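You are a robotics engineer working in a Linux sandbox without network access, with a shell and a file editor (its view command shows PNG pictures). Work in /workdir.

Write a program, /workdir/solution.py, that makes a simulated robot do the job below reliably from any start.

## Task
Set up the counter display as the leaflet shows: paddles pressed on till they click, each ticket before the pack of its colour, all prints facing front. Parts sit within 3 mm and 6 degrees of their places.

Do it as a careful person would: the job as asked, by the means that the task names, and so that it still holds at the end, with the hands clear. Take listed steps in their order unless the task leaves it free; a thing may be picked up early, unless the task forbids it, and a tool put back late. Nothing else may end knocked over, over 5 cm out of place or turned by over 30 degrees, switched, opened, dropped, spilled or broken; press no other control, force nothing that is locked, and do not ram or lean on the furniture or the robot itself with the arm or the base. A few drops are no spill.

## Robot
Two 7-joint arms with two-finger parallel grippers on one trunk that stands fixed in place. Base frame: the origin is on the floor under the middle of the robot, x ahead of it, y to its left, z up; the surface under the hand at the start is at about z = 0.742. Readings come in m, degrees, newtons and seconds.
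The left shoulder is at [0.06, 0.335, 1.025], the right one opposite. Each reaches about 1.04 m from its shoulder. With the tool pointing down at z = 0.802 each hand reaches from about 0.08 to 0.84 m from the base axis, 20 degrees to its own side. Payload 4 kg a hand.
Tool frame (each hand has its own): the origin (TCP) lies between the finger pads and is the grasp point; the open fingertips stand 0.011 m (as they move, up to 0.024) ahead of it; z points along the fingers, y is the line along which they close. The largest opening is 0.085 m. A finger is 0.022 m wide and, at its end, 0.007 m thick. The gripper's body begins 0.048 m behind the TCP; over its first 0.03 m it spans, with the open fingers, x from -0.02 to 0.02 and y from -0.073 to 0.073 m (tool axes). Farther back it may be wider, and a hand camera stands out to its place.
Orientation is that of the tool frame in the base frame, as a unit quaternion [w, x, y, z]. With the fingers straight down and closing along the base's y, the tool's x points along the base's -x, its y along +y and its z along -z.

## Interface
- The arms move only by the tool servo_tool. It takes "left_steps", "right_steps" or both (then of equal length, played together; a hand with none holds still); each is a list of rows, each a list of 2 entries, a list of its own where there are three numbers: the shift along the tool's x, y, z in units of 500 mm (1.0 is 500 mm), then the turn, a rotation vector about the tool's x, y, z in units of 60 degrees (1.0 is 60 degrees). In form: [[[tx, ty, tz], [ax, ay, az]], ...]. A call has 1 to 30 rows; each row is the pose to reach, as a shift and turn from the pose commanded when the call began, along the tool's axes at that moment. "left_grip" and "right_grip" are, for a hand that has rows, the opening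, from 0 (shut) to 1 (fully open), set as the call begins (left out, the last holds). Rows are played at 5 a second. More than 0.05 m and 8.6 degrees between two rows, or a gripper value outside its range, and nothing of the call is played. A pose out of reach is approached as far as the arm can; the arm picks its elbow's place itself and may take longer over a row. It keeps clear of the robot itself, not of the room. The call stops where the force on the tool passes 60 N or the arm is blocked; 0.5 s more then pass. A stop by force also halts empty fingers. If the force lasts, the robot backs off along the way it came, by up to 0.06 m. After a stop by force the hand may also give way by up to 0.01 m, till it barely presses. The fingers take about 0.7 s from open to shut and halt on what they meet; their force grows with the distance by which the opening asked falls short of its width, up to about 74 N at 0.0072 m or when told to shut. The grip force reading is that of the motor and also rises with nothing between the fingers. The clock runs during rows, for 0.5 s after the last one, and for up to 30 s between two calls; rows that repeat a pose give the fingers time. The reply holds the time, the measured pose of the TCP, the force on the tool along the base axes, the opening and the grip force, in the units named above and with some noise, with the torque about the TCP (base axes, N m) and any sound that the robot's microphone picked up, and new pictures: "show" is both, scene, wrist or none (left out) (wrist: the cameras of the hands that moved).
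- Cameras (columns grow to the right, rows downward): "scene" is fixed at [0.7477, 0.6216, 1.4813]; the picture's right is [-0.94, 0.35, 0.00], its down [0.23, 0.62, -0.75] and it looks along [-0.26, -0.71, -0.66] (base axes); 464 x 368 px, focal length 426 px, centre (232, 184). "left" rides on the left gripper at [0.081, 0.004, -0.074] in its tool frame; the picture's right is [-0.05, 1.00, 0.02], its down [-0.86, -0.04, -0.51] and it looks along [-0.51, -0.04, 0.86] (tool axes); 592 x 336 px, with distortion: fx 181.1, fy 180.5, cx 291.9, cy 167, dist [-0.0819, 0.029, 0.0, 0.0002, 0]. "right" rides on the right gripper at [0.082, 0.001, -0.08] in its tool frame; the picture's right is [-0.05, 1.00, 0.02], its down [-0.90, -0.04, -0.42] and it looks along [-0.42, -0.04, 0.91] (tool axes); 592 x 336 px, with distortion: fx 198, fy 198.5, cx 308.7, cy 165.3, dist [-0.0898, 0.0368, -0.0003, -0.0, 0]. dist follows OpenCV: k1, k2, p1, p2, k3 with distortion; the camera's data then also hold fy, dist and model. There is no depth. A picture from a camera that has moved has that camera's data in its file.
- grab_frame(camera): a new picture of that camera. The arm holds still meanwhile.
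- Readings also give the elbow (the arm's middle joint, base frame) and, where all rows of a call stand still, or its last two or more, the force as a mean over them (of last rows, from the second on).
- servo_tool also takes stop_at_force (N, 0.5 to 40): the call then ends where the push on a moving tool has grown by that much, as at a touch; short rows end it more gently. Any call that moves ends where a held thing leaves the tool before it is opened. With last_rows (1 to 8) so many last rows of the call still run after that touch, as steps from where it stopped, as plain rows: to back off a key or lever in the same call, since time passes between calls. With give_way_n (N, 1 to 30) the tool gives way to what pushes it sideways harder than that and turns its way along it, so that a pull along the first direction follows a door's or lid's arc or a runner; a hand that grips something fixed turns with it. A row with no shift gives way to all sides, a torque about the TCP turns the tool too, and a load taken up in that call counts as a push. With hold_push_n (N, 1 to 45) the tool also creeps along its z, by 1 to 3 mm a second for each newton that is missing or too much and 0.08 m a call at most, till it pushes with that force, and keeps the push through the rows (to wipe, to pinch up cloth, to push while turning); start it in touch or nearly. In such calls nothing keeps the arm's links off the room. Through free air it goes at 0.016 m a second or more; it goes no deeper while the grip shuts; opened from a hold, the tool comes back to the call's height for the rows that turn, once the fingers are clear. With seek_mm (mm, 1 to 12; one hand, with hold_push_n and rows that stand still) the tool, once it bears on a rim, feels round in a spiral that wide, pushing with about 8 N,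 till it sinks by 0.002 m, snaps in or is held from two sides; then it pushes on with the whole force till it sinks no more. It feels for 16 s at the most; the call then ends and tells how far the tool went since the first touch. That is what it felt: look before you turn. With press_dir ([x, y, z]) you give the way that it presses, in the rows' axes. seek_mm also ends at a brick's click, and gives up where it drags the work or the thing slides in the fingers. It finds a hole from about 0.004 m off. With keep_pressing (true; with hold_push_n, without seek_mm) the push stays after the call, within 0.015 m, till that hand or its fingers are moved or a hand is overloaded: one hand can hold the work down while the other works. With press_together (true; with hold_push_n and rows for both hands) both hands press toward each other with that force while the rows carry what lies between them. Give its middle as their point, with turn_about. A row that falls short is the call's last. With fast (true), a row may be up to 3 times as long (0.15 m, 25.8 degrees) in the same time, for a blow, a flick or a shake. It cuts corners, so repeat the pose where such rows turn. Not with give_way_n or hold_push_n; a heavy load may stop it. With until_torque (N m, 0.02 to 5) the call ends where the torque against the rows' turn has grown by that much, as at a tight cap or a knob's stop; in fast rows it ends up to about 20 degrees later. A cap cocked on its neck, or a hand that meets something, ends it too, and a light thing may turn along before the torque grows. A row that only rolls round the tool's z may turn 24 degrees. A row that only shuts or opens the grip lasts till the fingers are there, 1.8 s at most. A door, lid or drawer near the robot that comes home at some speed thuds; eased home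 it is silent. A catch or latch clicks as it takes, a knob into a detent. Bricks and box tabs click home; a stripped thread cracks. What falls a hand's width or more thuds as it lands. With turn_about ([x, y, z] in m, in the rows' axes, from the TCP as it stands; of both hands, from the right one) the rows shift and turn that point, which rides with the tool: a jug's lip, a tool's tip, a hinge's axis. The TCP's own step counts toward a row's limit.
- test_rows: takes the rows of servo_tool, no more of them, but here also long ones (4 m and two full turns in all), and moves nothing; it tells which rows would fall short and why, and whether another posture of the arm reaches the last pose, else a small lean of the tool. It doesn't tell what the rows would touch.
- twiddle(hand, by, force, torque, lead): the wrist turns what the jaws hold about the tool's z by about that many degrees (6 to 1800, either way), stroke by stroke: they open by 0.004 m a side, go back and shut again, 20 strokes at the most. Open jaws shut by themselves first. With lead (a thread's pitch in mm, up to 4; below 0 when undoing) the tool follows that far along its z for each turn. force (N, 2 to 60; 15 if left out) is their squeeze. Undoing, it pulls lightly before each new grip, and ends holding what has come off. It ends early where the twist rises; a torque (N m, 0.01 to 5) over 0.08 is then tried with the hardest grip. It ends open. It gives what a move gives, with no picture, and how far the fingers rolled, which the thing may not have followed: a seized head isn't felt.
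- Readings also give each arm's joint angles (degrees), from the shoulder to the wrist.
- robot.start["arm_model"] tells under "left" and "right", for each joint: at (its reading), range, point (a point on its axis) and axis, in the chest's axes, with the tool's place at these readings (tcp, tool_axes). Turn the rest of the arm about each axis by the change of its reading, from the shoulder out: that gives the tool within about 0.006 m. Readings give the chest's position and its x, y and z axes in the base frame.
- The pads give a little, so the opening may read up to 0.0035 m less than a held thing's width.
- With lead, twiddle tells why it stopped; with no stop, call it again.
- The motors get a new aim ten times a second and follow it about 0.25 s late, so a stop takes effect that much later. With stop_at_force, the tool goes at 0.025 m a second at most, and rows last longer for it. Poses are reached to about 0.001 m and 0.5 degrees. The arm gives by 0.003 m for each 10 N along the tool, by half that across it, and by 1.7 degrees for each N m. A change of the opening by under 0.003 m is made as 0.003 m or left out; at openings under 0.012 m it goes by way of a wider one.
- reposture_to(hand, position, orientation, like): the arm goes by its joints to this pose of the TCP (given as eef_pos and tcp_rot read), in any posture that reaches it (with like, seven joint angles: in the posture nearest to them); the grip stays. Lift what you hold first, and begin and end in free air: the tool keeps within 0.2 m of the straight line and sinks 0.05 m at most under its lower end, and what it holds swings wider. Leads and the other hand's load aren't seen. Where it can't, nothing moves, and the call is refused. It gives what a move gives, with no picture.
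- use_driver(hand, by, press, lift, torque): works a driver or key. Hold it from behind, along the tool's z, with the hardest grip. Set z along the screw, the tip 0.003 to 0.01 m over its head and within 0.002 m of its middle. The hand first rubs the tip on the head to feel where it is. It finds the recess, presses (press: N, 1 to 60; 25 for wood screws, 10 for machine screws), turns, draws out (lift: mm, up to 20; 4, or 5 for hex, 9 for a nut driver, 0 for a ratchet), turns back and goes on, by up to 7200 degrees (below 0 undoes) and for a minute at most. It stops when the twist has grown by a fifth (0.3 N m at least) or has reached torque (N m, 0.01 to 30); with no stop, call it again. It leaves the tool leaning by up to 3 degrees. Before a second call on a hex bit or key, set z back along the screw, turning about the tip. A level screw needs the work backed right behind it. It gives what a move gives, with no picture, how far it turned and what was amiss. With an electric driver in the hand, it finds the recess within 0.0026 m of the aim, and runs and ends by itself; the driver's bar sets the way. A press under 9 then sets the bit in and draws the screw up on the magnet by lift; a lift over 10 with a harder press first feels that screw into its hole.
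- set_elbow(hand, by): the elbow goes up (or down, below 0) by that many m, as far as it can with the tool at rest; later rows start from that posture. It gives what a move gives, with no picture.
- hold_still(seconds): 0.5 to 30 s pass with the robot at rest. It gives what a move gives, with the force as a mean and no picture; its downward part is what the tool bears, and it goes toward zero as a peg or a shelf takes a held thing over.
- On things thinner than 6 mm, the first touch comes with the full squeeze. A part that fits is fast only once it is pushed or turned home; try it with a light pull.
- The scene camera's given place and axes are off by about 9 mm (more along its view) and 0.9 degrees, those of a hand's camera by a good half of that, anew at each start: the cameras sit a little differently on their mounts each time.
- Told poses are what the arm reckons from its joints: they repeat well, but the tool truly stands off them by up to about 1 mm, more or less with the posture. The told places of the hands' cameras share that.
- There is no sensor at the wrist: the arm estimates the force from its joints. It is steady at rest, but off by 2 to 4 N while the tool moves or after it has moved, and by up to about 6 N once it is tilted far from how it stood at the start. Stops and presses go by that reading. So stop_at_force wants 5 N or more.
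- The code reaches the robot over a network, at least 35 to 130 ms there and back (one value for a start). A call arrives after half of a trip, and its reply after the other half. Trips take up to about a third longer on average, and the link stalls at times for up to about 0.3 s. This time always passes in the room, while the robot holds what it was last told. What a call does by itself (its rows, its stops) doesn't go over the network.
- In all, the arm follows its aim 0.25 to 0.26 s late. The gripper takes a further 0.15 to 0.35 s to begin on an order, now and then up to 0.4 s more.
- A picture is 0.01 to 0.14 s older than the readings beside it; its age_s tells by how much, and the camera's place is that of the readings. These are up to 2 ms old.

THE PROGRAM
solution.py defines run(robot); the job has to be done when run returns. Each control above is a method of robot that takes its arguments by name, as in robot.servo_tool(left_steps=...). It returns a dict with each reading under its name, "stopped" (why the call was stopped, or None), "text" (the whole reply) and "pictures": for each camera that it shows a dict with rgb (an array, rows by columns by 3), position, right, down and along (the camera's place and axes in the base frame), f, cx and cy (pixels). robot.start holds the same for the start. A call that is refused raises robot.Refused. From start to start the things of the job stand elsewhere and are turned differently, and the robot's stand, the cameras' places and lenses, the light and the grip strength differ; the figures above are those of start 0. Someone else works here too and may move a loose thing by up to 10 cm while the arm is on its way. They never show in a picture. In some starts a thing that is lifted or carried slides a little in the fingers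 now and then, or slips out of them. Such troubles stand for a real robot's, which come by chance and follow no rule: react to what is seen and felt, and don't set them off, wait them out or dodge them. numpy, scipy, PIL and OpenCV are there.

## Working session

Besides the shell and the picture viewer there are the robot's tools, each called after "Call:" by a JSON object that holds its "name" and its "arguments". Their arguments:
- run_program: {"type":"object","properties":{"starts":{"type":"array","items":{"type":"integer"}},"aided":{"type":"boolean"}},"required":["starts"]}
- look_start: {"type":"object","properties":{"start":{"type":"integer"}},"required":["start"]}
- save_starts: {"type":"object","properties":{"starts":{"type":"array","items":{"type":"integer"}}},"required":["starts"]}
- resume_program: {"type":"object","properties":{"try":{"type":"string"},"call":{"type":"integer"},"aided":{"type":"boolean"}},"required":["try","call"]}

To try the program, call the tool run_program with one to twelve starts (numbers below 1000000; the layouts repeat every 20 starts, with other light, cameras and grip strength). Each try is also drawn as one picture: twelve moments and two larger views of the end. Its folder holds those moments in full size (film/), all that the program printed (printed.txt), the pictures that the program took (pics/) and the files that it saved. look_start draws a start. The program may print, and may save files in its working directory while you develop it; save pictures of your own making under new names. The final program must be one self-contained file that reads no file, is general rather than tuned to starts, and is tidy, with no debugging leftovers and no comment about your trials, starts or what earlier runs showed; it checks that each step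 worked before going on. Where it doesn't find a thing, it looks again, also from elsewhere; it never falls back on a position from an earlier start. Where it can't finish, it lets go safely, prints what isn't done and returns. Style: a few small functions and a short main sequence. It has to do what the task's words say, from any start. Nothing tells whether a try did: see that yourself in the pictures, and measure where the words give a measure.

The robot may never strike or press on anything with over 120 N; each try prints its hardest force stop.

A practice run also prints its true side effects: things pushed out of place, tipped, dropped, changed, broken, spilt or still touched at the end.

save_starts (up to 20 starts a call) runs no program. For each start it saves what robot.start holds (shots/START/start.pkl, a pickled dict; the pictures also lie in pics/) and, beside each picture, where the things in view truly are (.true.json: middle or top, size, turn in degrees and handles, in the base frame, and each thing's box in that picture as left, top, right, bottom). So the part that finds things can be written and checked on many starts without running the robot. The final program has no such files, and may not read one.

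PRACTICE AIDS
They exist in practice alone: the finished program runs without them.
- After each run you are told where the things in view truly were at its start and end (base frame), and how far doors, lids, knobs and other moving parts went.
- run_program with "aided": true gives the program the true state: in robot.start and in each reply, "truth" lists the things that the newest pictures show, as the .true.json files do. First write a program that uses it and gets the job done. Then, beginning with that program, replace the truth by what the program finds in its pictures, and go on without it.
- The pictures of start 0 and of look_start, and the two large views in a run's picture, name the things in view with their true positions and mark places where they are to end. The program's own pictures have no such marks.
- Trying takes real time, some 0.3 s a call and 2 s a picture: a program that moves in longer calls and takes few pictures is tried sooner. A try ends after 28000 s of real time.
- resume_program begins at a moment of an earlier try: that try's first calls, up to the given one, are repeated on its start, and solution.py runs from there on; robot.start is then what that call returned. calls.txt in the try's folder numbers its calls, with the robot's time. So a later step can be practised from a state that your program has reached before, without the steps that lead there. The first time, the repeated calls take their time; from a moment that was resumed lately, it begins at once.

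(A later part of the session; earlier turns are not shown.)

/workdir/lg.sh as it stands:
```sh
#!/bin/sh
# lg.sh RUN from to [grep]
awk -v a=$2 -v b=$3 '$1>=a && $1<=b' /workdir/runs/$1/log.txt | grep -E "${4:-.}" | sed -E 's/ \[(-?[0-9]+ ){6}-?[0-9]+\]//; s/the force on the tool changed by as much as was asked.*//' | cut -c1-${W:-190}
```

Call:
{"name": "run_program", "arguments": {"starts": [136,137,138,139,145,147,149,150,153,154,158,159]}}

```text
start 136: the program ran to its end; ended at 1192 s after 646 calls; force stops 0; side effects: none; picture: runs/020_start136/film.png
truly, at the start (base frame, m): divider middle [0.369, 0.361, 0.781], turned -76.0 degrees; divider middle [0.379, 0.321, 0.781], turned 104.0 degrees; divider middle [0.381, 0.294, 0.781], turned 101.0 degrees; divider middle [0.398, 0.241, 0.781], turned 104.0 degrees; cell pack middle [0.582, -0.3, 0.794], turned -15.0 degrees; orange ticket middle [0.52, -0.401, 0.775], turned 83.0 degrees; tea light pack middle [0.561, -0.219, 0.792], turned -3.0 degrees; green ticket middle [0.467, -0.249, 0.775], turned 98.0 degrees; night bulb pack middle [0.609, -0.414, 0.796], turned -48.0 degrees; blue ticket middle [0.51, -0.336, 0.775], turned 103.0 degrees; front fence middle [0.517, 0.296, 0.771], turned 103.0 degrees; header sign middle [0.695, -0.304, 0.833], turned -82.0 degrees; paddle middle [0.376, 0.148, 0.778], turned 107.0 degrees; paddle middle [0.438, 0.183, 0.778], turned 102.0 degrees; paddle middle [0.474, 0.21, 0.769], turned -176.0 degrees; divider board middle [0.441, 0.273, 0.755], turned -76.0 degrees
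truly, at the end (base frame, m): divider middle [0.528, -0.057, 0.785], turned -73.0 degrees; divider middle [0.501, 0.033, 0.785], turned -73.0 degrees; divider middle [0.482, 0.093, 0.785], turned -74.0 degrees; divider middle [0.545, -0.117, 0.785], turned -74.0 degrees; cell pack middle [0.453, 0.052, 0.798], turned -73.0 degrees; orange ticket middle [0.401, 0.037, 0.779], turned -74.0 degrees; tea light pack middle [0.485, -0.021, 0.796], turned -74.0 degrees; green ticket middle [0.423, -0.039, 0.779], turned -74.0 degrees; night bulb pack middle [0.51, -0.096, 0.799], turned -74.0 degrees; blue ticket middle [0.445, -0.114, 0.779], turned -74.0 degrees; front fence middle [0.448, -0.032, 0.775], turned -74.0 degrees; header sign middle [0.592, 0.011, 0.837], turned -74.0 degrees; orange towel middle [0.78, 0.505, 0.773], its own corners [[0.851, 0.398, 0.748], [0.735, 0.504, 0.75], [0.812, 0.552, 0.783], [0.831, 0.436, 0.789]], 17% lying open
The display is set up.

start 137: the program ran to its end; ended at 1188 s after 642 calls; force stops 0; side effects: none; picture: runs/020_start137/film.png
truly, at the start (base frame, m): divider middle [0.492, 0.41, 0.784], turned 92.0 degrees; divider middle [0.494, 0.384, 0.784], turned 88.0 degrees; divider middle [0.49, 0.359, 0.784], turned 83.0 degrees; divider middle [0.492, 0.304, 0.784], turned 88.0 degrees; cell pack middle [0.569, -0.307, 0.796], turned 172.0 degrees; orange ticket middle [0.468, -0.298, 0.778], turned -81.0 degrees; tea light pack middle [0.568, -0.219, 0.794], turned 180.0 degrees; green ticket middle [0.483, -0.357, 0.778], turned 80.0 degrees; night bulb pack middle [0.575, -0.367, 0.798], turned -62.0 degrees; blue ticket middle [0.468, -0.236, 0.778], turned -67.0 degrees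; front fence middle [0.636, 0.32, 0.774], turned 88.0 degrees; header sign middle [0.685, -0.268, 0.834], turned -83.0 degrees; paddle middle [0.46, 0.235, 0.771], turned 177.0 degrees; paddle middle [0.504, 0.259, 0.781], turned 65.0 degrees; paddle middle [0.569, 0.266, 0.781], turned -103.0 degrees; divider board middle [0.54, 0.323, 0.758], turned -92.0 degrees
truly, at the end (base frame, m): divider middle [0.557, 0.118, 0.788], turned -81.0 degrees; divider middle [0.566, 0.058, 0.788], turned -81.0 degrees; divider middle [0.581, -0.033, 0.788], turned -81.0 degrees; divider middle [0.591, -0.093, 0.788], turned -81.0 degrees; cell pack middle [0.523, 0.083, 0.8], turned -81.0 degrees; orange ticket middle [0.471, 0.073, 0.782], turned -81.0 degrees; tea light pack middle [0.545, 0.008, 0.798], turned -81.0 degrees; green ticket middle [0.483, -0.002, 0.782], turned -81.0 degrees; night bulb pack middle [0.561, -0.067, 0.801], turned -81.0 degrees; blue ticket middle [0.495, -0.078, 0.782], turned -81.0 degrees; front fence middle [0.508, 0.002, 0.778], turned -81.0 degrees; header sign middle [0.652, 0.025, 0.838], turned -81.0 degrees; divider board middle [0.54, 0.323, 0.758], turned -92.0 degrees
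The display is set up.

start 138: the program ran to its end; ended at 1416 s after 724 calls; force stops 0; side effects: none; picture: runs/020_start138/film.png
truly, at the start (base frame, m): divider middle [0.528, 0.289, 0.77], turned 80.0 degrees; divider middle [0.523, 0.26, 0.77], turned 78.0 degrees; divider middle [0.507, 0.24, 0.77], turned 84.0 degrees; divider middle [0.507, 0.18, 0.77], turned 78.0 degrees; cell pack middle [0.396, -0.407, 0.783], turned 83.0 degrees; orange ticket middle [0.316, -0.421, 0.765], turned -88.0 degrees; tea light pack middle [0.437, -0.309, 0.781], turned 141.0 degrees; green ticket middle [0.334, -0.474, 0.765], turned 76.0 degrees; night bulb pack middle [0.421, -0.481, 0.785], turned 133.0 degrees; blue ticket middle [0.319, -0.319, 0.765], turned -85.0 degrees; front fence middle [0.654, 0.171, 0.761], turned 78.0 degrees; header sign middle [0.53, -0.412, 0.822], turned -93.0 degrees; paddle middle [0.452, 0.142, 0.768], turned 88.0 degrees; paddle middle [0.499, 0.122, 0.768], turned 85.0 degrees; paddle middle [0.586, 0.109, 0.758], turned -144.0 degrees; display base middle [0.509, -0.096, 0.755], turned -98.0 degrees
truly, at the end (base frame, m): divider middle [0.506, -0.143, 0.774], turned -98.0 degrees; divider middle [0.52, -0.051, 0.774], turned -98.0 degrees; divider middle [0.529, 0.011, 0.774], turned -98.0 degrees; divider middle [0.498, -0.205, 0.774], turned -98.0 degrees; cell pack middle [0.484, -0.014, 0.787], turned -98.0 degrees; orange ticket middle [0.432, -0.007, 0.768], turned -98.0 degrees; tea light pack middle [0.482, -0.093, 0.785], turned -98.0 degrees; green ticket middle [0.42, -0.084, 0.768], turned -98.0 degrees; night bulb pack middle [0.476, -0.171, 0.788], turned -98.0 degrees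; blue ticket middle [0.409, -0.161, 0.768], turned -98.0 degrees; front fence middle [0.445, -0.087, 0.765], turned -98.0 degrees; header sign middle [0.592, -0.109, 0.826], turned -98.0 degrees; goods board middle [0.434, -0.406, 0.753], turned -94.0 degrees; teal t-shirt middle [0.765, -0.651, 0.763], its own corners (two of the hem, then the upper outer ends) [[0.822, -0.684, 0.737], [0.815, -0.592, 0.737], [0.792, -0.558, 0.736], [0.788, -0.741, 0.736]], the middle of its top edge [0.673, -0.606, 0.737], 20% lying open
Setback: the paddle is not where it was
Setback: the green ticket is not in the hand
Setback: the blue ticket is not in the hand
Setback: the sign is not where it was
The display is set up.

start 139: the program ran to its end; ended at 1332 s after 708 calls; force stops 0; side effects: none; picture: runs/020_start139/film.png
truly, at the start (base frame, m): divider middle [0.534, 0.181, 0.778], turned 78.0 degrees; divider middle [0.527, 0.142, 0.778], turned 78.0 degrees; divider middle [0.519, 0.104, 0.778], turned 78.0 degrees; divider middle [0.511, 0.081, 0.778], turned 84.0 degrees; cell pack middle [0.421, -0.543, 0.79], turned -110.0 degrees; orange ticket middle [0.324, -0.468, 0.772], turned 68.0 degrees; tea light pack middle [0.448, -0.434, 0.788], turned 145.0 degrees; green ticket middle [0.384, -0.407, 0.772], turned -123.0 degrees; night bulb pack middle [0.362, -0.579, 0.791], turned -37.0 degrees; blue ticket middle [0.294, -0.521, 0.772], turned 68.0 degrees; front fence middle [0.651, 0.057, 0.769], turned 78.0 degrees; header sign middle [0.509, -0.576, 0.827], turned -123.0 degrees; paddle middle [0.447, 0.022, 0.775], turned 98.0 degrees; paddle middle [0.503, -0.008, 0.775], turned 120.0 degrees; paddle middle [0.577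, 0.009, 0.775], turned 147.0 degrees; divider board middle [0.56, 0.076, 0.753], turned -102.0 degrees
truly, at the end (base frame, m): divider middle [0.475, -0.268, 0.781], turned -118.0 degrees; divider middle [0.448, -0.321, 0.781], turned -118.0 degrees; divider middle [0.546, -0.138, 0.781], turned -118.0 degrees; divider middle [0.518, -0.19, 0.781], turned -118.0 degrees; cell pack middle [0.497, -0.145, 0.794], turned -119.0 degrees; orange ticket middle [0.453, -0.121, 0.776], turned -119.0 degrees; tea light pack middle [0.471, -0.215, 0.792], turned -118.0 degrees; green ticket middle [0.418, -0.186, 0.776], turned -118.0 degrees; night bulb pack middle [0.439, -0.282, 0.795], turned -118.0 degrees; blue ticket middle [0.382, -0.252, 0.776], turned -119.0 degrees; front fence middle [0.439, -0.198, 0.772], turned -118.0 degrees; header sign middle [0.564, -0.266, 0.831], turned -118.0 degrees; paddle middle [0.472, -0.3, 0.779], turned -119.0 degrees; paddle middle [0.501, -0.231, 0.779], turned -118.0 degrees; goods board middle [0.424, -0.521, 0.761], turned -123.0 degrees; teal t-shirt middle [0.78, -0.768, 0.772], its own corners (two of the hem, then the upper outer ends) [[0.838, -0.8, 0.746], [0.829, -0.708, 0.746], [0.806, -0.675, 0.745], [0.805, -0.858, 0.745]], the middle of its top edge [0.688, -0.725, 0.746], 20% lying open
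Setback: the blue ticket is not where it was
Setback: the sign is not where it was
The display is set up.

start 145: the program ran to its end; ended at 1090 s after 612 calls; force stops 0; side effects: none; picture: runs/020_start145/film.png
truly, at the start (base frame, m): divider middle [0.5, 0.331, 0.766], turned 88.0 degrees; divider middle [0.499, 0.291, 0.766], turned 88.0 degrees; divider middle [0.499, 0.261, 0.766], turned 88.0 degrees; divider middle [0.504, 0.19, 0.766], turned 79.0 degrees; cell pack middle [0.436, -0.402, 0.778], turned 70.0 degrees; orange ticket middle [0.326, -0.471, 0.76], turned 94.0 degrees; tea light pack middle [0.463, -0.316, 0.776], turned -75.0 degrees; green ticket middle [0.359, -0.296, 0.76], turned 81.0 degrees; night bulb pack middle [0.411, -0.482, 0.779], turned 87.0 degrees; blue ticket middle [0.351, -0.356, 0.76], turned 83.0 degrees; front fence middle [0.639, 0.226, 0.756], turned 88.0 degrees; header sign middle [0.553, -0.41, 0.816], turned -101.0 degrees; paddle middle [0.456, 0.162, 0.763], turned -82.0 degrees; paddle middle [0.524, 0.134, 0.763], turned -92.0 degrees; paddle middle [0.581, 0.144, 0.763], turned 41.0 degrees; display base middle [0.518, -0.071, 0.75], turned -152.0 degrees
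truly, at the end (base frame, m): divider middle [0.48, -0.097, 0.769], turned -152.0 degrees; divider middle [0.613, -0.024, 0.769], turned -151.0 degrees; divider middle [0.56, -0.053, 0.769], turned -152.0 degrees; divider middle [0.427, -0.125, 0.769], turned -152.0 degrees; cell pack middle [0.568, -0.004, 0.782], turned -152.0 degrees; orange ticket middle [0.543, 0.042, 0.764], turned -151.0 degrees; tea light pack middle [0.507, -0.047, 0.78], turned -152.0 degrees; green ticket middle [0.477, 0.006, 0.764], turned -152.0 degrees; night bulb pack middle [0.441, -0.088, 0.783], turned -152.0 degrees; blue ticket middle [0.41, -0.03, 0.764], turned -152.0 degrees; front fence middle [0.488, -0.016, 0.76], turned -152.0 degrees; header sign middle [0.558, -0.146, 0.82], turned -152.0 degrees; paddle middle [0.522, -0.079, 0.767], turned -151.0 degrees; paddle middle [0.459, -0.122, 0.767], turned -152.0 degrees; goods board middle [0.456, -0.392, 0.748], turned -101.0 degrees
Setback: the fence is not in the hand
The display is set up.

start 147: the program ran to its end; ended at 1308 s after 701 calls; force stops 0; side effects: none; picture: runs/020_start147/film.png
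truly, at the start (base frame, m): divider middle [0.59, 0.391, 0.778], turned 99.0 degrees; divider middle [0.607, 0.337, 0.778], turned 102.0 degrees; divider middle [0.624, 0.285, 0.778], turned 100.0 degrees; divider middle [0.637, 0.239, 0.778], turned 111.0 degrees; cell pack middle [0.719, -0.347, 0.79], turned 145.0 degrees; orange ticket middle [0.631, -0.282, 0.773], turned 95.0 degrees; tea light pack middle [0.704, -0.274, 0.788], turned -36.0 degrees; green ticket middle [0.653, -0.342, 0.773], turned 105.0 degrees; night bulb pack middle [0.746, -0.441, 0.792], turned -148.0 degrees; blue ticket middle [0.669, -0.446, 0.773], turned 110.0 degrees; front fence middle [0.755, 0.308, 0.769], turned 102.0 degrees; header sign middle [0.826, -0.322, 0.827], turned -77.0 degrees; paddle middle [0.597, 0.183, 0.766], turned 85.0 degrees; paddle middle [0.647, 0.156, 0.766], turned -89.0 degrees; paddle middle [0.687, 0.222, 0.775], turned -165.0 degrees; divider board middle [0.664, 0.289, 0.753], turned -78.0 degrees
truly, at the end (base frame, m): divider middle [0.698, -0.05, 0.782], turned -67.0 degrees; divider middle [0.663, 0.031, 0.782], turned -67.0 degrees; divider middle [0.721, -0.105, 0.782], turned -67.0 degrees; divider middle [0.64, 0.086, 0.782], turned -67.0 degrees; cell pack middle [0.616, 0.044, 0.794], turned -67.0 degrees; orange ticket middle [0.569, 0.024, 0.776], turned -67.0 degrees; tea light pack middle [0.652, -0.021, 0.792], turned -67.0 degrees; green ticket middle [0.598, -0.044, 0.776], turned -67.0 degrees; night bulb pack middle [0.686, -0.088, 0.795], turned -67.0 degrees; blue ticket middle [0.627, -0.112, 0.776], turned -67.0 degrees; front fence middle [0.62, -0.035, 0.773], turned 113.0 degrees; header sign middle [0.75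, 0.02, 0.831], turned -67.0 degrees; paddle middle [0.685, -0.007, 0.779], turned -67.0 degrees; paddle middle [0.721, -0.073, 0.779], turned -66.0 degrees; paddle middle [0.639, 0.054, 0.779], turned -67.0 degrees
Setback: the paddle is not where it was
The display is set up.

start 149: the program ran to its end; ended at 1419 s after 753 calls; force stops 0; side effects: none; picture: runs/020_start149/film.png
truly, at the start (base frame, m): divider middle [0.527, 0.346, 0.778], turned 63.0 degrees; divider middle [0.507, 0.289, 0.778], turned 62.0 degrees; divider middle [0.492, 0.277, 0.778], turned 63.0 degrees; divider middle [0.468, 0.264, 0.778], turned 56.0 degrees; cell pack middle [0.396, -0.358, 0.79], turned -180.0 degrees; orange ticket middle [0.337, -0.48, 0.772], turned 107.0 degrees; tea light pack middle [0.377, -0.273, 0.788], turned 18.0 degrees; green ticket middle [0.356, -0.391, 0.772], turned 106.0 degrees; night bulb pack middle [0.449, -0.442, 0.791], turned 65.0 degrees; blue ticket middle [0.305, -0.34, 0.772], turned 109.0 degrees; front fence middle [0.607, 0.197, 0.769], turned 63.0 degrees; header sign middle [0.522, -0.349, 0.827], turned -77.0 degrees; paddle middle [0.396, 0.199, 0.775], turned 156.0 degrees; paddle middle [0.459, 0.203, 0.775], turned -135.0 degrees; paddle middle [0.516, 0.162, 0.775], turned 121.0 degrees; divider board middle [0.525, 0.238, 0.753], turned -117.0 degrees
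truly, at the end (base frame, m): divider middle [0.479, -0.169, 0.782], turned -98.0 degrees; divider middle [0.509, 0.035, 0.782], turned -98.0 degrees; divider middle [0.5, -0.023, 0.782], turned -98.0 degrees; divider middle [0.488, -0.111, 0.782], turned -98.0 degrees; cell pack middle [0.467, 0.012, 0.794], turned -98.0 degrees; orange ticket middle [0.417, 0.019, 0.776], turned -98.0 degrees; tea light pack middle [0.465, -0.063, 0.792], turned -99.0 degrees; green ticket middle [0.406, -0.055, 0.776], turned -98.0 degrees; night bulb pack middle [0.458, -0.136, 0.795], turned -99.0 degrees; blue ticket middle [0.395, -0.128, 0.776], turned -98.0 degrees; front fence middle [0.43, -0.058, 0.772], turned -98.0 degrees; header sign middle [0.566, -0.078, 0.831], turned -98.0 degrees; goods board middle [0.427, -0.371, 0.761], turned -77.0 degrees
Setback: the divider is not in the hand
Setback: the paddle is not in the hand
The display is set up.

start 150: the program ran to its end; ended at 1432 s after 760 calls; force stops 0; side effects: none; picture: runs/020_start150/film.png
truly, at the start (base frame, m): divider middle [0.618, 0.252, 0.766], turned 103.0 degrees; divider middle [0.624, 0.231, 0.766], turned 99.0 degrees; divider middle [0.634, 0.192, 0.766], turned 109.0 degrees; divider middle [0.642, 0.124, 0.766], turned 100.0 degrees; cell pack middle [0.645, -0.435, 0.778], turned 29.0 degrees; orange ticket middle [0.538, -0.472, 0.76], turned 64.0 degrees; tea light pack middle [0.652, -0.379, 0.776], turned 36.0 degrees; green ticket middle [0.598, -0.363, 0.76], turned 78.0 degrees; night bulb pack middle [0.606, -0.529, 0.779], turned -31.0 degrees; blue ticket middle [0.549, -0.413, 0.76], turned -103.0 degrees; front fence middle [0.777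, 0.188, 0.756], turned 103.0 degrees; header sign middle [0.751, -0.479, 0.815], turned -107.0 degrees; paddle middle [0.617, 0.045, 0.754], turned -114.0 degrees; paddle middle [0.673, 0.078, 0.763], turned -66.0 degrees; paddle middle [0.741, 0.075, 0.763], turned 141.0 degrees; divider board middle [0.686, 0.167, 0.741], turned -77.0 degrees
truly, at the end (base frame, m): divider middle [0.662, -0.019, 0.769], turned -78.0 degrees; divider middle [0.674, -0.077, 0.769], turned -78.0 degrees; divider middle [0.693, -0.164, 0.769], turned -78.0 degrees; divider middle [0.706, -0.223, 0.769], turned -78.0 degrees; cell pack middle [0.63, -0.056, 0.782], turned -78.0 degrees; orange ticket middle [0.58, -0.066, 0.764], turned -77.0 degrees; tea light pack middle [0.655, -0.126, 0.78], turned -78.0 degrees; green ticket middle [0.596, -0.139, 0.764], turned -78.0 degrees; night bulb pack middle [0.675, -0.199, 0.783], turned -77.0 degrees; blue ticket middle [0.612, -0.213, 0.764], turned -78.0 degrees; front fence middle [0.62, -0.134, 0.76], turned 102.0 degrees; header sign middle [0.759, -0.105, 0.819], turned -78.0 degrees; paddle middle [0.712, -0.191, 0.767], turned -78.0 degrees; paddle middle [0.689, -0.12, 0.767], turned -77.0 degrees; paddle middle [0.655, -0.051, 0.767], turned -78.0 degrees; goods board middle [0.659, -0.452, 0.749], turned -107.0 degrees
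Setback: the divider is not in the hand
The display is set up.

start 153: the program ran to its end; ended at 1111 s after 610 calls; force stops 0; side effects: none; picture: runs/020_start153/film.png
truly, at the start (base frame, m): divider middle [0.459, 0.352, 0.78], turned 111.0 degrees; divider middle [0.473, 0.315, 0.78], turned -69.0 degrees; divider middle [0.487, 0.278, 0.78], turned -69.0 degrees; divider middle [0.501, 0.241, 0.78], turned -69.0 degrees; cell pack middle [0.655, -0.318, 0.792], turned 86.0 degrees; orange ticket middle [0.585, -0.4, 0.774], turned 73.0 degrees; tea light pack middle [0.666, -0.236, 0.79], turned -107.0 degrees; green ticket middle [0.564, -0.244, 0.774], turned 98.0 degrees; night bulb pack middle [0.662, -0.413, 0.794], turned 51.0 degrees; blue ticket middle [0.591, -0.313, 0.774], turned 98.0 degrees; front fence middle [0.627, 0.309, 0.771], turned 111.0 degrees; header sign middle [0.77, -0.324, 0.83], turned -92.0 degrees; paddle middle [0.472, 0.173, 0.777], turned 102.0 degrees; paddle middle [0.537, 0.171, 0.777], turned -87.0 degrees; paddle middle [0.569, 0.212, 0.777], turned 92.0 degrees; divider board middle [0.539, 0.276, 0.755], turned -69.0 degrees
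truly, at the end (base frame, m): divider middle [0.587, 0.093, 0.784], turned -77.0 degrees; divider middle [0.601, 0.034, 0.784], turned -77.0 degrees; divider middle [0.623, -0.054, 0.784], turned -77.0 degrees; divider middle [0.636, -0.113, 0.784], turned -77.0 degrees; cell pack middle [0.556, 0.055, 0.796], turned -77.0 degrees; orange ticket middle [0.505, 0.043, 0.778], turned -77.0 degrees; tea light pack middle [0.582, -0.017, 0.794], turned -76.0 degrees; green ticket middle [0.523, -0.031, 0.778], turned -77.0 degrees; night bulb pack middle [0.604, -0.089, 0.798], turned -76.0 degrees; blue ticket middle [0.54, -0.105, 0.778], turned -77.0 degrees; front fence middle [0.547, -0.025, 0.774], turned 103.0 degrees; header sign middle [0.687, 0.008, 0.834], turned -77.0 degrees; paddle middle [0.617, -0.009, 0.781], turned -77.0 degrees; paddle middle [0.581, 0.061, 0.781], turned -76.0 degrees
The display is set up.

start 154: the program ran to its end; ended at 1548 s after 817 calls; force stops 0; side effects: none; picture: runs/020_start154/film.png
truly, at the start (base frame, m): divider middle [0.481, 0.176, 0.782], turned 81.0 degrees; divider middle [0.481, 0.096, 0.782], turned 65.0 degrees; divider middle [0.469, 0.065, 0.782], turned 80.0 degrees; divider middle [0.452, 0.041, 0.782], turned 77.0 degrees; cell pack middle [0.447, -0.531, 0.795], turned -97.0 degrees; orange ticket middle [0.33, -0.613, 0.777], turned -94.0 degrees; tea light pack middle [0.41, -0.444, 0.793], turned 23.0 degrees; green ticket middle [0.34, -0.459, 0.777], turned 86.0 degrees; night bulb pack middle [0.404, -0.638, 0.796], turned -90.0 degrees; blue ticket middle [0.357, -0.517, 0.777], turned 90.0 degrees; front fence middle [0.597, 0.028, 0.773], turned 77.0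 degrees; header sign middle [0.535, -0.549, 0.834], turned -94.0 degrees; paddle middle [0.368, -0.006, 0.77], turned 169.0 degrees; paddle middle [0.46, -0.022, 0.779], turned -37.0 degrees; paddle middle [0.519, -0.037, 0.779], turned 147.0 degrees; goods board middle [0.436, -0.543, 0.765], turned -94.0 degrees
truly, at the end (base frame, m): divider middle [0.45, -0.345, 0.786], turned -103.0 degrees; divider middle [0.463, -0.285, 0.786], turned -104.0 degrees; divider middle [0.486, -0.195, 0.786], turned -104.0 degrees; divider middle [0.501, -0.135, 0.786], turned -104.0 degrees; cell pack middle [0.454, -0.155, 0.799], turned -104.0 degrees; orange ticket middle [0.403, -0.143, 0.78], turned -103.0 degrees; tea light pack middle [0.445, -0.233, 0.797], turned -103.0 degrees; green ticket middle [0.384, -0.219, 0.78], turned -104.0 degrees; night bulb pack middle [0.431, -0.309, 0.8], turned -104.0 degrees; blue ticket middle [0.366, -0.294, 0.78], turned -104.0 degrees; front fence middle [0.409, -0.224, 0.777], turned -104.0 degrees; header sign middle [0.549, -0.258, 0.837], turned -104.0 degrees; paddle middle [0.469, -0.318, 0.783], turned -104.0 degrees; paddle middle [0.48, -0.241, 0.783], turned -103.0 degrees; goods board middle [0.436, -0.543, 0.765], turned -94.0 degrees; teal t-shirt middle [0.78, -0.756, 0.775], its own corners (two of the hem, then the upper outer ends) [[0.84, -0.784, 0.749], [0.825, -0.694, 0.749], [0.8, -0.662, 0.749], [0.811, -0.845, 0.749]], the middle of its top edge [0.685, -0.72, 0.749], 20% lying open
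Setback: the divider is not in the hand
Setback: the divider is not in the hand
Setback: the blue ticket is not in the hand
The display is set up.

start 158: the program ran to its end; ended at 1161 s after 635 calls; force stops 0; side effects: none; picture: runs/020_start158/film.png
truly, at the start (base frame, m): divider middle [0.528, 0.289, 0.77], turned 80.0 degrees; divider middle [0.523, 0.26, 0.77], turned 78.0 degrees; divider middle [0.507, 0.24, 0.77], turned 84.0 degrees; divider middle [0.507, 0.18, 0.77], turned 78.0 degrees; cell pack middle [0.396, -0.407, 0.783], turned 83.0 degrees; orange ticket middle [0.316, -0.421, 0.765], turned -88.0 degrees; tea light pack middle [0.437, -0.309, 0.781], turned 141.0 degrees; green ticket middle [0.334, -0.474, 0.765], turned 76.0 degrees; night bulb pack middle [0.421, -0.481, 0.785], turned 133.0 degrees; blue ticket middle [0.319, -0.319, 0.765], turned -85.0 degrees; front fence middle [0.654, 0.171, 0.761], turned 78.0 degrees; header sign middle [0.531, -0.412, 0.822], turned -93.0 degrees; paddle middle [0.452, 0.142, 0.768], turned 88.0 degrees; paddle middle [0.499, 0.122, 0.768], turned 85.0 degrees; paddle middle [0.586, 0.109, 0.758], turned -144.0 degrees; display base middle [0.509, -0.096, 0.755], turned -98.0 degrees
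truly, at the end (base frame, m): divider middle [0.508, -0.144, 0.774], turned -98.0 degrees; divider middle [0.521, -0.051, 0.774], turned -98.0 degrees; divider middle [0.53, 0.01, 0.774], turned -98.0 degrees; divider middle [0.499, -0.206, 0.774], turned -98.0 degrees; cell pack middle [0.486, -0.014, 0.787], turned -98.0 degrees; orange ticket middle [0.432, -0.007, 0.768], turned -98.0 degrees; tea light pack middle [0.483, -0.093, 0.785], turned -98.0 degrees; green ticket middle [0.421, -0.085, 0.768], turned -98.0 degrees; night bulb pack middle [0.477, -0.171, 0.788], turned -99.0 degrees; blue ticket middle [0.41, -0.162, 0.768], turned -98.0 degrees; front fence middle [0.446, -0.089, 0.765], turned -98.0 degrees; header sign middle [0.591, -0.108, 0.826], turned -98.0 degrees; goods board middle [0.428, -0.406, 0.753], turned -93.0 degrees; teal t-shirt middle [0.765, -0.651, 0.763], its own corners (two of the hem, then the upper outer ends) [[0.822, -0.684, 0.737], [0.815, -0.592, 0.737], [0.792, -0.558, 0.736], [0.788, -0.741, 0.736]], the middle of its top edge [0.673, -0.606, 0.737], 20% lying open
The display is set up.

start 159: the program ran to its end; ended at 1543 s after 736 calls; force stops 0; side effects: display bulb broken; picture: runs/020_start159/film.png
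truly, at the start (base frame, m): divider middle [0.534, 0.18, 0.778], turned 78.0 degrees; divider middle [0.527, 0.142, 0.778], turned 78.0 degrees; divider middle [0.519, 0.104, 0.778], turned 78.0 degrees; divider middle [0.511, 0.081, 0.778], turned 84.0 degrees; cell pack middle [0.417, -0.525, 0.79], turned -107.0 degrees; orange ticket middle [0.364, -0.406, 0.772], turned -112.0 degrees; tea light pack middle [0.448, -0.434, 0.788], turned 145.0 degrees; green ticket middle [0.345, -0.482, 0.772], turned -125.0 degrees; night bulb pack middle [0.362, -0.579, 0.791], turned -37.0 degrees; blue ticket middle [0.293, -0.521, 0.772], turned 68.0 degrees; front fence middle [0.651, 0.057, 0.769], turned 78.0 degrees; header sign middle [0.509, -0.576, 0.827], turned -123.0 degrees; paddle middle [0.447, 0.022, 0.775], turned 98.0 degrees; paddle middle [0.503, -0.008, 0.775], turned 120.0 degrees; paddle middle [0.577, 0.009, 0.775], turned 147.0 degrees; display base middle [0.492, -0.227, 0.763], turned -118.0 degrees
truly, at the end (base frame, m): divider middle [0.475, -0.268, 0.781], turned -118.0 degrees; divider middle [0.447, -0.321, 0.781], turned -118.0 degrees; divider middle [0.545, -0.137, 0.781], turned -118.0 degrees; divider middle [0.517, -0.19, 0.781], turned -118.0 degrees; cell pack middle [0.498, -0.146, 0.794], turned -118.0 degrees; orange ticket middle [0.364, -0.406, 0.772], turned -112.0 degrees; tea light pack middle [0.47, -0.215, 0.792], turned -119.0 degrees; green ticket middle [0.345, -0.482, 0.772], turned -125.0 degrees; night bulb pack middle [0.42, -0.275, 0.798], turned -118.0 degrees; blue ticket middle [0.293, -0.521, 0.772], turned 68.0 degrees; front fence middle [0.438, -0.198, 0.772], turned -118.0 degrees; header sign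 middle [0.509, -0.576, 0.827], turned -123.0 degrees; paddle middle [0.472, -0.3, 0.779], turned -118.0 degrees; paddle middle [0.5, -0.232, 0.779], turned -118.0 degrees; goods board middle [0.425, -0.523, 0.761], turned -123.0 degrees; teal t-shirt middle [0.78, -0.768, 0.772], its own corners (two of the hem, then the upper outer ends) [[0.837, -0.8, 0.746], [0.829, -0.709, 0.746], [0.806, -0.675, 0.745], [0.804, -0.858, 0.745]], the middle of its top edge [0.688, -0.725, 0.746], 20% lying open
Setback: the blue pack does not sit in its place
Setback: the blue pack does not sit in its place
Setback: the fingers did not get hold of the blue pack
Setback: the fingers did not get hold of the blue pack
Setback: the fingers did not get hold of the blue pack
Setback: the fingers did not get hold of the blue pack
Not done: blue pack, orange ticket, green ticket, blue ticket, sign
```

```bash
cd /workdir; grep -c CRASH runs/020*/log.txt | grep -v ':0'; grep -n 'PLAN blue pack' runs/020_start159/log.txt | cut -c1-150; grep -n -i 'crack\|thud' runs/020_start159/log.txt | cut -c1-260; n=$(grep 'PLAN blue pack' runs/020_start159/log.txt | head -1 | cut -d' ' -f1); W=190 ./lg.sh 020_start159 $n $((n+110)) '^[0-9]+ r |held|off|DOWN|VERIFY|PLAN|TROUBLE|found|confirm|pregrasp' | head -120
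```

```text
599:435 ==== PLAN blue pack 1.7 | r ('y', (0, 0, 71), 0, 0) [-0. 0. 77.9] [64.5 64.5]
833:570 ==== PLAN blue pack -16.4 | l ('y', (0, 0, 71), -15, 180) [-4.4 0. 82.3] [64.5 64.5]
934:642 ==== PLAN blue pack -13.2 | r ('y', (0, 0, 14), -180, 0) [0. 0. 0.9] [64.5] | l ('y', (0, 0, 71), -15, 0) [-3.1 0. 77.4] [64.5]
965:666 ==== PLAN blue pack -13.0 | l ('y', (0, 0, 14), 165, 180) [4.4 0. -3.5] [64.5] | r ('y', (0, 0, 71), 0, 180) [-0. 0. 77.9] [64.5]
1002:696 ==== PLAN blue pack -12.7 | l ('y', (0, 0, 14), 165, 0) [4.4 0. -3.5] [64.5] | r ('y', (0, 0, 71), 0, 0) [-0. 0. 77.9] [64.5]
1039:726 ==== PLAN blue pack -12.5 | r ('y', (0, 0, 14), -180, 180) [0. 0. 0.9] [64.5] | l ('y', (0, 0, 71), -15, 180) [-3.1 0. 77.4] [64.5]
751:523 r 3 t 1054.9 [436.8 -282.4 888.6] e [-0.4 0.4 -0.3] 0.3 F [-0.9 1.5 0.4] gap 44.0 0.4 [-27 27 -44 113 24 47 32] heard: crack | stopped in row 3 (right hand): the held thing left the tool; the commanded pose is now the measured one
752:524 SLIP blue pack gap 43.5 crack
435 ==== PLAN blue pack 1.7 | r ('y', (0, 0, 71), 0, 0) [-0. 0. 77.9] [64.5 64.5]
436 r 1 t 807.2 [320.3 -649.1 897.3] e [0. 0.2 -0.2] 0.0 F [0.5 1.2 -0.5] gap 64.8 0.1
437 r 20 t 811.8 [344.6 -606.4 890.7] e [0.4 0.6 -0. ] 0.3 F [1. 0.7 2.8] gap 64.8 0.1
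438 r 14 t 815.2 [361.1 -578.3 886.2] e [0.1 -0.7 0.1] 0.3 F [0. -0.6 1.7] gap 64.8 0.1
439 r 6 t 816.9 [360.8 -578.3 1014.8] e [-0.3 0. 0.2] 0.2 F [-0.8 0.9 1. ] gap 64.8 0.0
441 r 6 t 821.6 [361.4 -577.5 885.7] e [0.4 0.1 -0.4] 0.4 F [-0.8 0. 2.6] gap 64.8 0.2
442 r 2 t 822.6 [361.4 -577.7 886. ] e [0.4 -0.1 -0.1] 0.5 F [-0.5 2.5 1.3] gap 64.8 0.1
443 pregrasp 0.83 [0.8 -0. -0.4] [-0.2 -0.2 0. ] at [361. -578.1 792.2] -37
444 r 2 t 823.6 [361. -577. 871.] e [-0.4 0.6 0.3] 0.3 F [-1. 0.4 3. ] gap 64.8 0.0
445 r 10 t 826.2 [360.5 -578.1 830.8] e [-0.7 -0.2 0.1] 0.3 F [0.2 1.1 2.4] gap 64.8 0.1
446 r 1 t 827.4 [360.5 -578.1 830.8] e [0. 0. 0.] 0.1 F [0.2 1.2 2.5] gap 44.5 1.9
447 r 5 t 828.9 [361. -578.6 860.6] e [0.5 -0.5 -0.2] 0.0 F [-0.3 2.6 -2.5] gap 44.5 1.6
448 r 5 t 830.5 [360.9 -578.5 939.5] e [-0.1 0.1 -0.1] 0.0 F [0.2 1.2 1.3] gap 44.5 2.1
449 r 11 t 833.2 [438.7 -281.6 939.8] e [1.2 0.4 0.4] 0.2 F [-0.9 1.2 0.7] gap 44.5 1.9
450 r 3 t 834.4 [437.3 -282.7 914.8] e [-0.2 -0.7 0.3] 0.2 F [-0.4 1. 1.8] gap 44.5 2.1
455 held 0.79 like 1.00 slid [-1. 0.3] -0.3 at [437.5 -283.1 876.7] -118 20
455 off 28.7
456 r 4 t 848.9 [436.6 -281.2 886.3] e [-0.6 0.5 0.1] 0.2 F [0.4 2.1 2.8] gap 44.5 1.3
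458 held 0.71 like 1.00 slid [0.1 -0. ] -0.2 at [436.9 -281.7 848. ] -118 20
458 off 0.8
459 r 2 t 851.2 [437.8 -281.8 886.2] e [0.7 -0.2 -0.2] 0.4 F [-0.2 1.3 0.8] gap 44.5 1.3
460 r 24 t 852.8 [437.3 -282.1 879.8] e [-0.5 -0.3 46.8] 0.2 F [-2.6 1.7 2.2] gap 44.5 5.8 stopped in row 5 (right hand): 
462 held 0.72 like 1.00 slid [0.2 -0.7] -0.3 at [438.3 -282.8 842.3] -118 20
462 DOWN [0.3 1.1 46.4] [0.5 2.2 47. ]
463 r 3 t 855.2 [438. -281.3 892.7] e [0.2 0.5 0.5] 0.5 F [-0.1 0.7 0. ] gap 44.5 2.4
465 held 0.33 like 1.00 slid [0.3 -0.3] 0.4 at [438.1 -281. 855.5] -118 200
465 off 7.8
466 r 2 t 865.7 [437.6 -282.6 884.8] e [0.4 -0.3 -0.5] 0.2 F [-0.3 0.3 2.6] gap 44.5 2.3
468 held 0.34 like 1.00 slid [0.1 -0.2] -0.3 at [438.2 -282.6 847.7] -118 20
468 off 1.3
469 r 2 t 868.0 [436.2 -282.1 884.8] e [-0.8 -0.1 -0.4] 0.3 F [-0.1 0.7 3. ] gap 44.5 2.4
470 r 24 t 869.8 [436.7 -282. 878.3] e [0.5 0.1 46.7] 0.5 F [-0.2 1.1 1.6] gap 44.8 6.6 stopped in row 6 (right hand): 
472 held 0.27 like 1.00 slid [0.3 -1.4] -0.5 at [436.9 -281.6 842.6] -118 200
472 DOWN [-0. -0.7 46.8] [0.3 0.7 46.9]
473 r 3 t 881.2 [436.3 -282.1 890.9] e [0.1 0. 0.1] 0.2 F [-1.2 1.6 -0.4] gap 44.8 7.2
475 held 0.31 like 1.00 slid [0. -0.1] 0.1 at [437. -282. 856.] -118 200
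475 off 8.3
476 r 2 t 892.2 [437.1 -280.9 882.4] e [-0.4 0.4 -0.6] 0.3 F [-0.4 0.5 1.6] gap 44.8 7.7
478 held 0.31 like 1.00 slid [0.1 -0.8] 0.7 at [437.7 -280.1 847.6] -118 200
478 off 1.5
479 r 2 t 903.3 [437.6 -282.1 883.5] e [0.1 -0.5 0.6] 0.5 F [-1.7 2.6 1.3] gap 44.8 7.0
480 r 24 t 904.7 [437.8 -281.8 878.1] e [0.2 0.3 47.8] 0.0 F [-0.2 0.3 3.3] gap 44.8 7.4 stopped in row 4 (right hand): 
482 held 0.28 like 1.00 slid [-0.2 0.6] -0.7 at [437.5 -281.9 842.7] -119 200
482 DOWN [-0.1 -0. 46.8] [1. 0.4 47.3]
483 r 3 t 915.9 [437.4 -281.9 889.9] e [-0.2 0.2 0.4] 0.0 F [-1.5 -0.9 -0.3] gap 44.8 7.2
485 held 0.31 like 1.00 slid [0.4 -0.2] -2.2 at [436.6 -283.1 854.9] -119 200
485 off 8.9
486 r 2 t 927.1 [437.1 -283.9 882.9] e [0.5 -0.6 -0.2] 0.3 F [0.6 2.4 1.6] gap 44.8 6.7
488 held 0.32 like 1.00 slid [-0.6 0.1] 0.7 at [438.7 -284. 847.5] -118 200
488 off 2.2
489 r 2 t 938.1 [435.3 -282.3 883.1] e [-0.3 0.2 -0.3] 0.4 F [2.2 0.6 1.4] gap 44.8 6.8
490 r 24 t 939.6 [435.3 -281.7 877.8] e [0. 0.6 47.9] 0.0 F [-0.3 1.2 1.5] gap 44.8 7.6 stopped in row 5 (right hand): 
492 held 0.31 like 1.00 slid [0. 0.1] 0.0 at [436.4 -281.3 842.3] -118 200
492 DOWN [-0.1 -1.3 46.4] [0.8 1.8 47.1]
493 r 3 t 951.1 [435.2 -282.7 889.5] e [-0.1 -0.4 0.4] 0.0 F [0.1 0.1 0.7] gap 44.8 6.5
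495 held 0.29 like 1.00 slid [-0.1 -0. ] -0.2 at [435.8 -282.7 854.7] -118 200
495 off 7.2
496 r 2 t 962.2 [438. -283.1 882.7] e [0.1 -0.5 -0.2] 0.2 F [-1.2 2.6 2.1] gap 44.8 7.0
498 held 0.31 like 1.00 slid [0. -0.4] -0.4 at [438.6 -283.5 847.7] -119 200
498 off 1.5
499 r 2 t 974.2 [437.5 -282.2 882.9] e [-0. -0. -0.1] 0.2 F [-0.5 0.9 0.8] gap 44.8 7.4
500 r 24 t 975.7 [437.7 -280.9 878. ] e [0.2 1.3 48.3] 0.2 F [-1. 1.3 1.7] gap 44.8 6.7 stopped in row 5 (right hand): 
502 held 0.34 like 1.00 slid [-0. 0.1] -0.3 at [438.2 -281.6 842.6] -118 20
502 DOWN [-0.6 0.5 46.7] [1.4 1. 47.4]
503 r 3 t 978.4 [437.5 -283. 889.4] e [0. -0.8 0.5] 0.3 F [-0.7 -0.8 -0.6] gap 44.8 6.2
505 held 0.31 like 1.00 slid [0.4 0.8] 0.7 at [438.6 -282.1 854.1] -118 200
505 off 6.8
506 r 2 t 989.9 [435.5 -282.3 883. ] e [-0.3 -0.3 -0.4] 0.3 F [-0.3 0.9 1.6] gap 44.8 6.3
508 held 0.31 like 1.00 slid [0. -0.] 0.0 at [436.5 -282.1 847.6] -118 200
508 off 0.9
509 r 2 t 1002.2 [435.5 -282.2 883.6] e [-0.3 -0.5 0.1] 0.3 F [-1.2 0.3 0.7] gap 44.8 6.1
510 r 24 t 1003.7 [435.5 -281.3 877.6] e [0. 0.9 47.2] 0.0 F [0. 0.5 4.3] gap 44.8 6.1 stopped in row 5 (right hand): 
512 held 0.28 like 1.00 slid [0.1 -0. ] 0.3 at [436.1 -281. 842.1] -119 200
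512 DOWN [-0.2 -1.7 46.2] [0.5 1.9 46.3]
513 r 3 t 1016.5 [435.6 -282.2 889.5] e [0.1 0. -0.1] 0.0 F [-0.1 1.2 -0.6] gap 44.8 6.2
515 held 0.29 like 1.00 slid [-0.4 -0.2] -0.2 at [436. -281.8 854.5] -118 200
515 off 6.7
516 r 2 t 1028.7 [437.3 -282.7 882.7] e [0.4 -0.4 -0.4] 0.3 F [-1.9 1. 2.3] gap 44.8 6.2
518 held 0.32 like 1.00 slid [0.4 -0.4] 0.0 at [437.7 -282.2 847.9] -118 200
518 off 0.5
519 r 2 t 1040.9 [437.2 -282.8 882.9] e [0.1 -0.2 0. ] 0.5 F [-1.4 1. 1.9] gap 44.8 5.7
520 r 24 t 1042.5 [436.8 -282.2 877.7] e [-0.4 0.6 48. ] 0.1 F [-1.7 0.1 2.2] gap 44.8 5.9 stopped in row 5 (right hand): 
522 held 0.27 like 1.00 slid [0.2 0.5] -0.2 at [437.8 -281.7 842.2] -118 200
522 DOWN [-0.4 0.1 46.3] [0.6 0.3 46.6]
523 r 3 t 1054.9 [436.8 -282.4 888.6] e [-0.4 0.4 -0.3] 0.3 F [-0.9 1.5 0.4] gap 44.0 0.4 heard: crack | stopped in row 3 (right hand): the held thing left the tool; the commanded pose is no
525 r 2 t 1058.0 [436.9 -282.4 888.6] e [-0.3 0.4 -0.3] 0.3 F [-0.9 1.5 0.3] gap 43.5 0.1
527 held 0.20 like 1.00 slid [-0.6 10.4] 1.3 at [437.7 -281.7 842.6] -118 200
527 off 5.8
528 r 2 t 1068.4 [437.5 -282.9 894.9] e [0.5 -0.8 0.9] 0.2 F [-0.4 0.2 1.7] gap 43.5 0.0
530 held 0.11 like 0.88 slid [0. 0.] -0.1 at [438.3 -282.1 848.7] -119 200
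530 off 1.8
531 r 2 t 1079.4 [437.1 -282.1 893.8] e [-0. 0.5 -0.5] 0.2 F [-1.7 1.1 1.2] gap 43.5 0.1
532 r 24 t 1084.4 [437.7 -282.8 848.7] e [0.6 -0.7 8.1] 0.2 F [1. 1.3 4.6] gap 44.0 0.1 stopped in row 22 (right hand): 
534 held 0.13 like 1.00 slid [-6.2 22.6] 13.2 at [440.5 -277.8 781.6] -118 200
534 DOWN [-5.1 0.6 -14.3] [15.1 1.1 21.1]
535 r 8 t 1097.3 [435.9 -281.9 898.9] e [-1.2 0.2 -0.9] 0.0 F [-0.6 -0.5 0.7] gap 43.5 0.0
537 held 0.11 like 1.00 slid [-1.8 28.9] -0.4 at [437.7 -277.8 802.7] -117 200
537 off 52.3
538 r 6 t 1109.2 [445.8 -265.6 942.2] e [-0.5 0.5 -0.6] 0.3 F [-0.9 1.2 0.2] gap 43.5 0.0
540 held 0.13 like 1.00 slid [8.8 16.4] -1.4 at [439.2 -278.9 830.1] -118 200
540 off 19.0
541 r 3 t 1119.8 [444.1 -270.9 961. ] e [0.6 -0.4 0.5] 0.3 F [-0.2 1.4 0.2] gap 43.5 0.1
543 held 0.13 like 1.00 slid [-1.6 1.3] 0.9 at [438.8 -281.6 847.6] -118 200
543 off 1.4
544 r 2 t 1129.6 [444.1 -269.6 960.7] e [0.2 -0.3 -0.6] 0.6 F [-0.2 1.4 1. ] gap 43.5 0.1
545 r 24 t 1134.9 [443.9 -269.4 908. ] e [-0.2 0.2 0.5] 0.0 F [-2.8 1.9 2.1] gap 43.5 0.1
```

View /workdir/runs/020_start159/film.png

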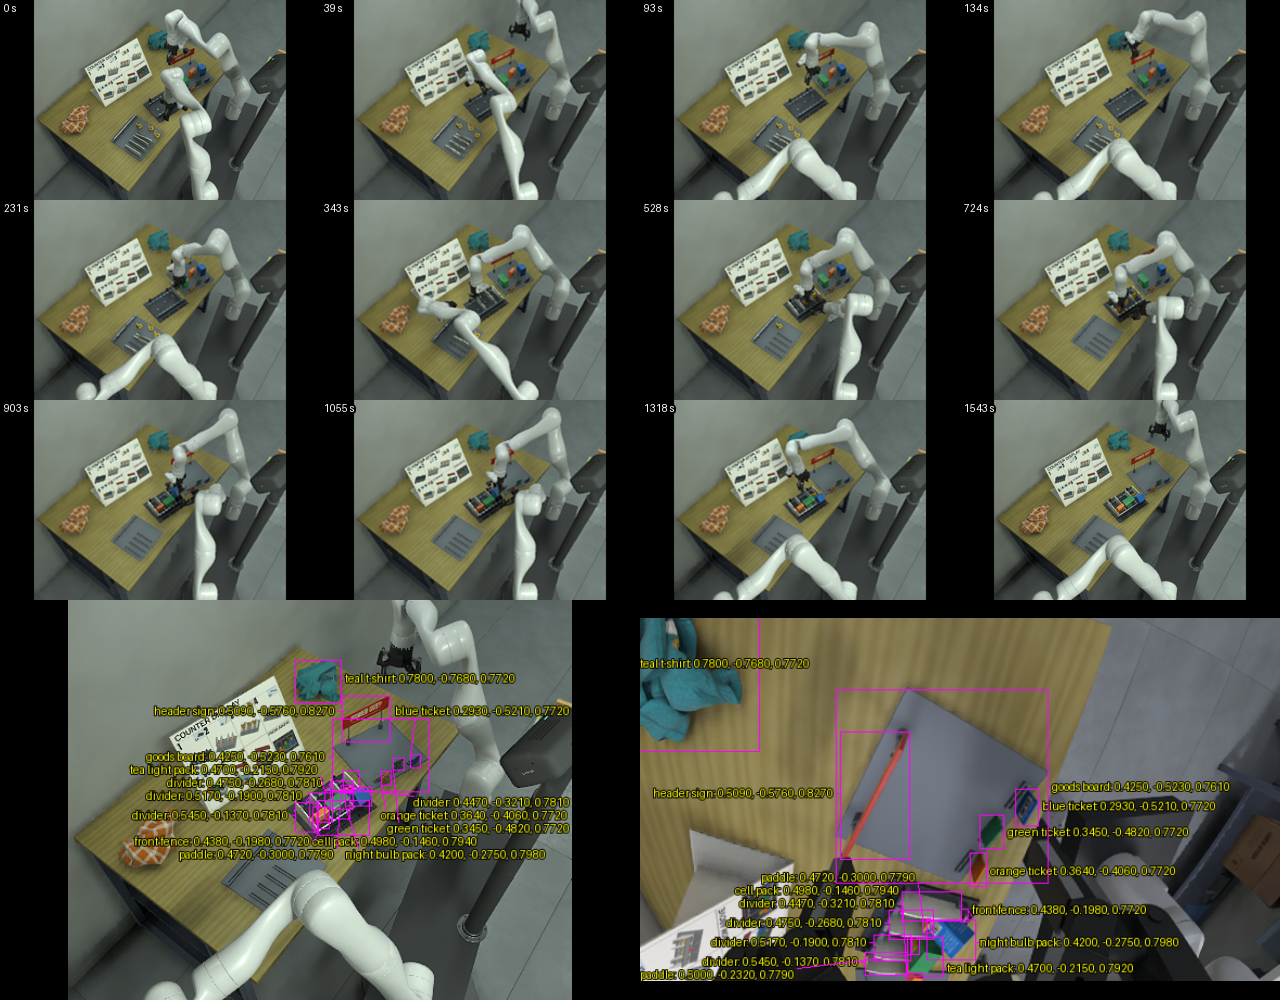

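```bash
cd /workdir && grep -E '^(460|470|480) ' runs/020_start159/log.txt | cut -c120-420; W=150 ./lg.sh 020_start159 455 475 'base|register|BASE'; python rp.py 1.4 2 020_start159 457 458 461 462 464 465 2>&1 | tail -2
```

```text
opped in row 5 (right hand): the force on the tool changed by as much as was asked; the commanded pose now lies on the row's line, as far along as the tool got
ed in row 6 (right hand): the force on the tool changed by as much as was asked; the commanded pose now lies on the row's line, as far along as the tool got
ped in row 4 (right hand): the force on the tool changed by as much as was asked; the commanded pose now lies on the row's line, as far along as the tool got
455 base 0.74 0.8
455 register r 0.77 [0.6 0.6 0.7] [0.1 0.1 -0.1]
455 register l 0.79 [-0.2 -0.3 0.6] [0. -0. -0.]
458 base 0.74 1.0
458 register r 0.76 [0.7 0.5 0.5] [0.1 0. -0.1]
458 register l 0.78 [-0.2 -0.2 0.5] [0. -0. -0.]
462 base 0.73 0.9
462 register r 0.72 [0.4 0.6 0.5] [0.1 0. -0.1]
462 register l 0.77 [-0.2 -0.2 0.6] [0. -0. -0.]
465 base 0.73 0.9
465 register r 0.75 [0.6 0.5 0.5] [0.1 0. -0.1]
465 register l 0.78 [-0.2 -0.3 0.5] [0. -0. -0.]
468 base 0.75 0.9
468 register r 0.77 [0.5 0.4 0.4] [0.1 0. -0. ]
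468 register l 0.77 [-0.2 -0.3 0.5] [0. -0. -0.]
472 base 0.74 1.0
472 register r 0.70 [0.5 0.6 0.5] [0.1 -0. -0.1]
472 register l 0.78 [-0.1 -0.2 0.5] [0. -0. -0.]
475 base 0.75 0.9
475 register r 0.75 [0.6 0.6 0.6] [0.1 0. -0.1]
475 register l 0.79 [-0.1 -0.2 0.5] [0. -0. -0.]
```

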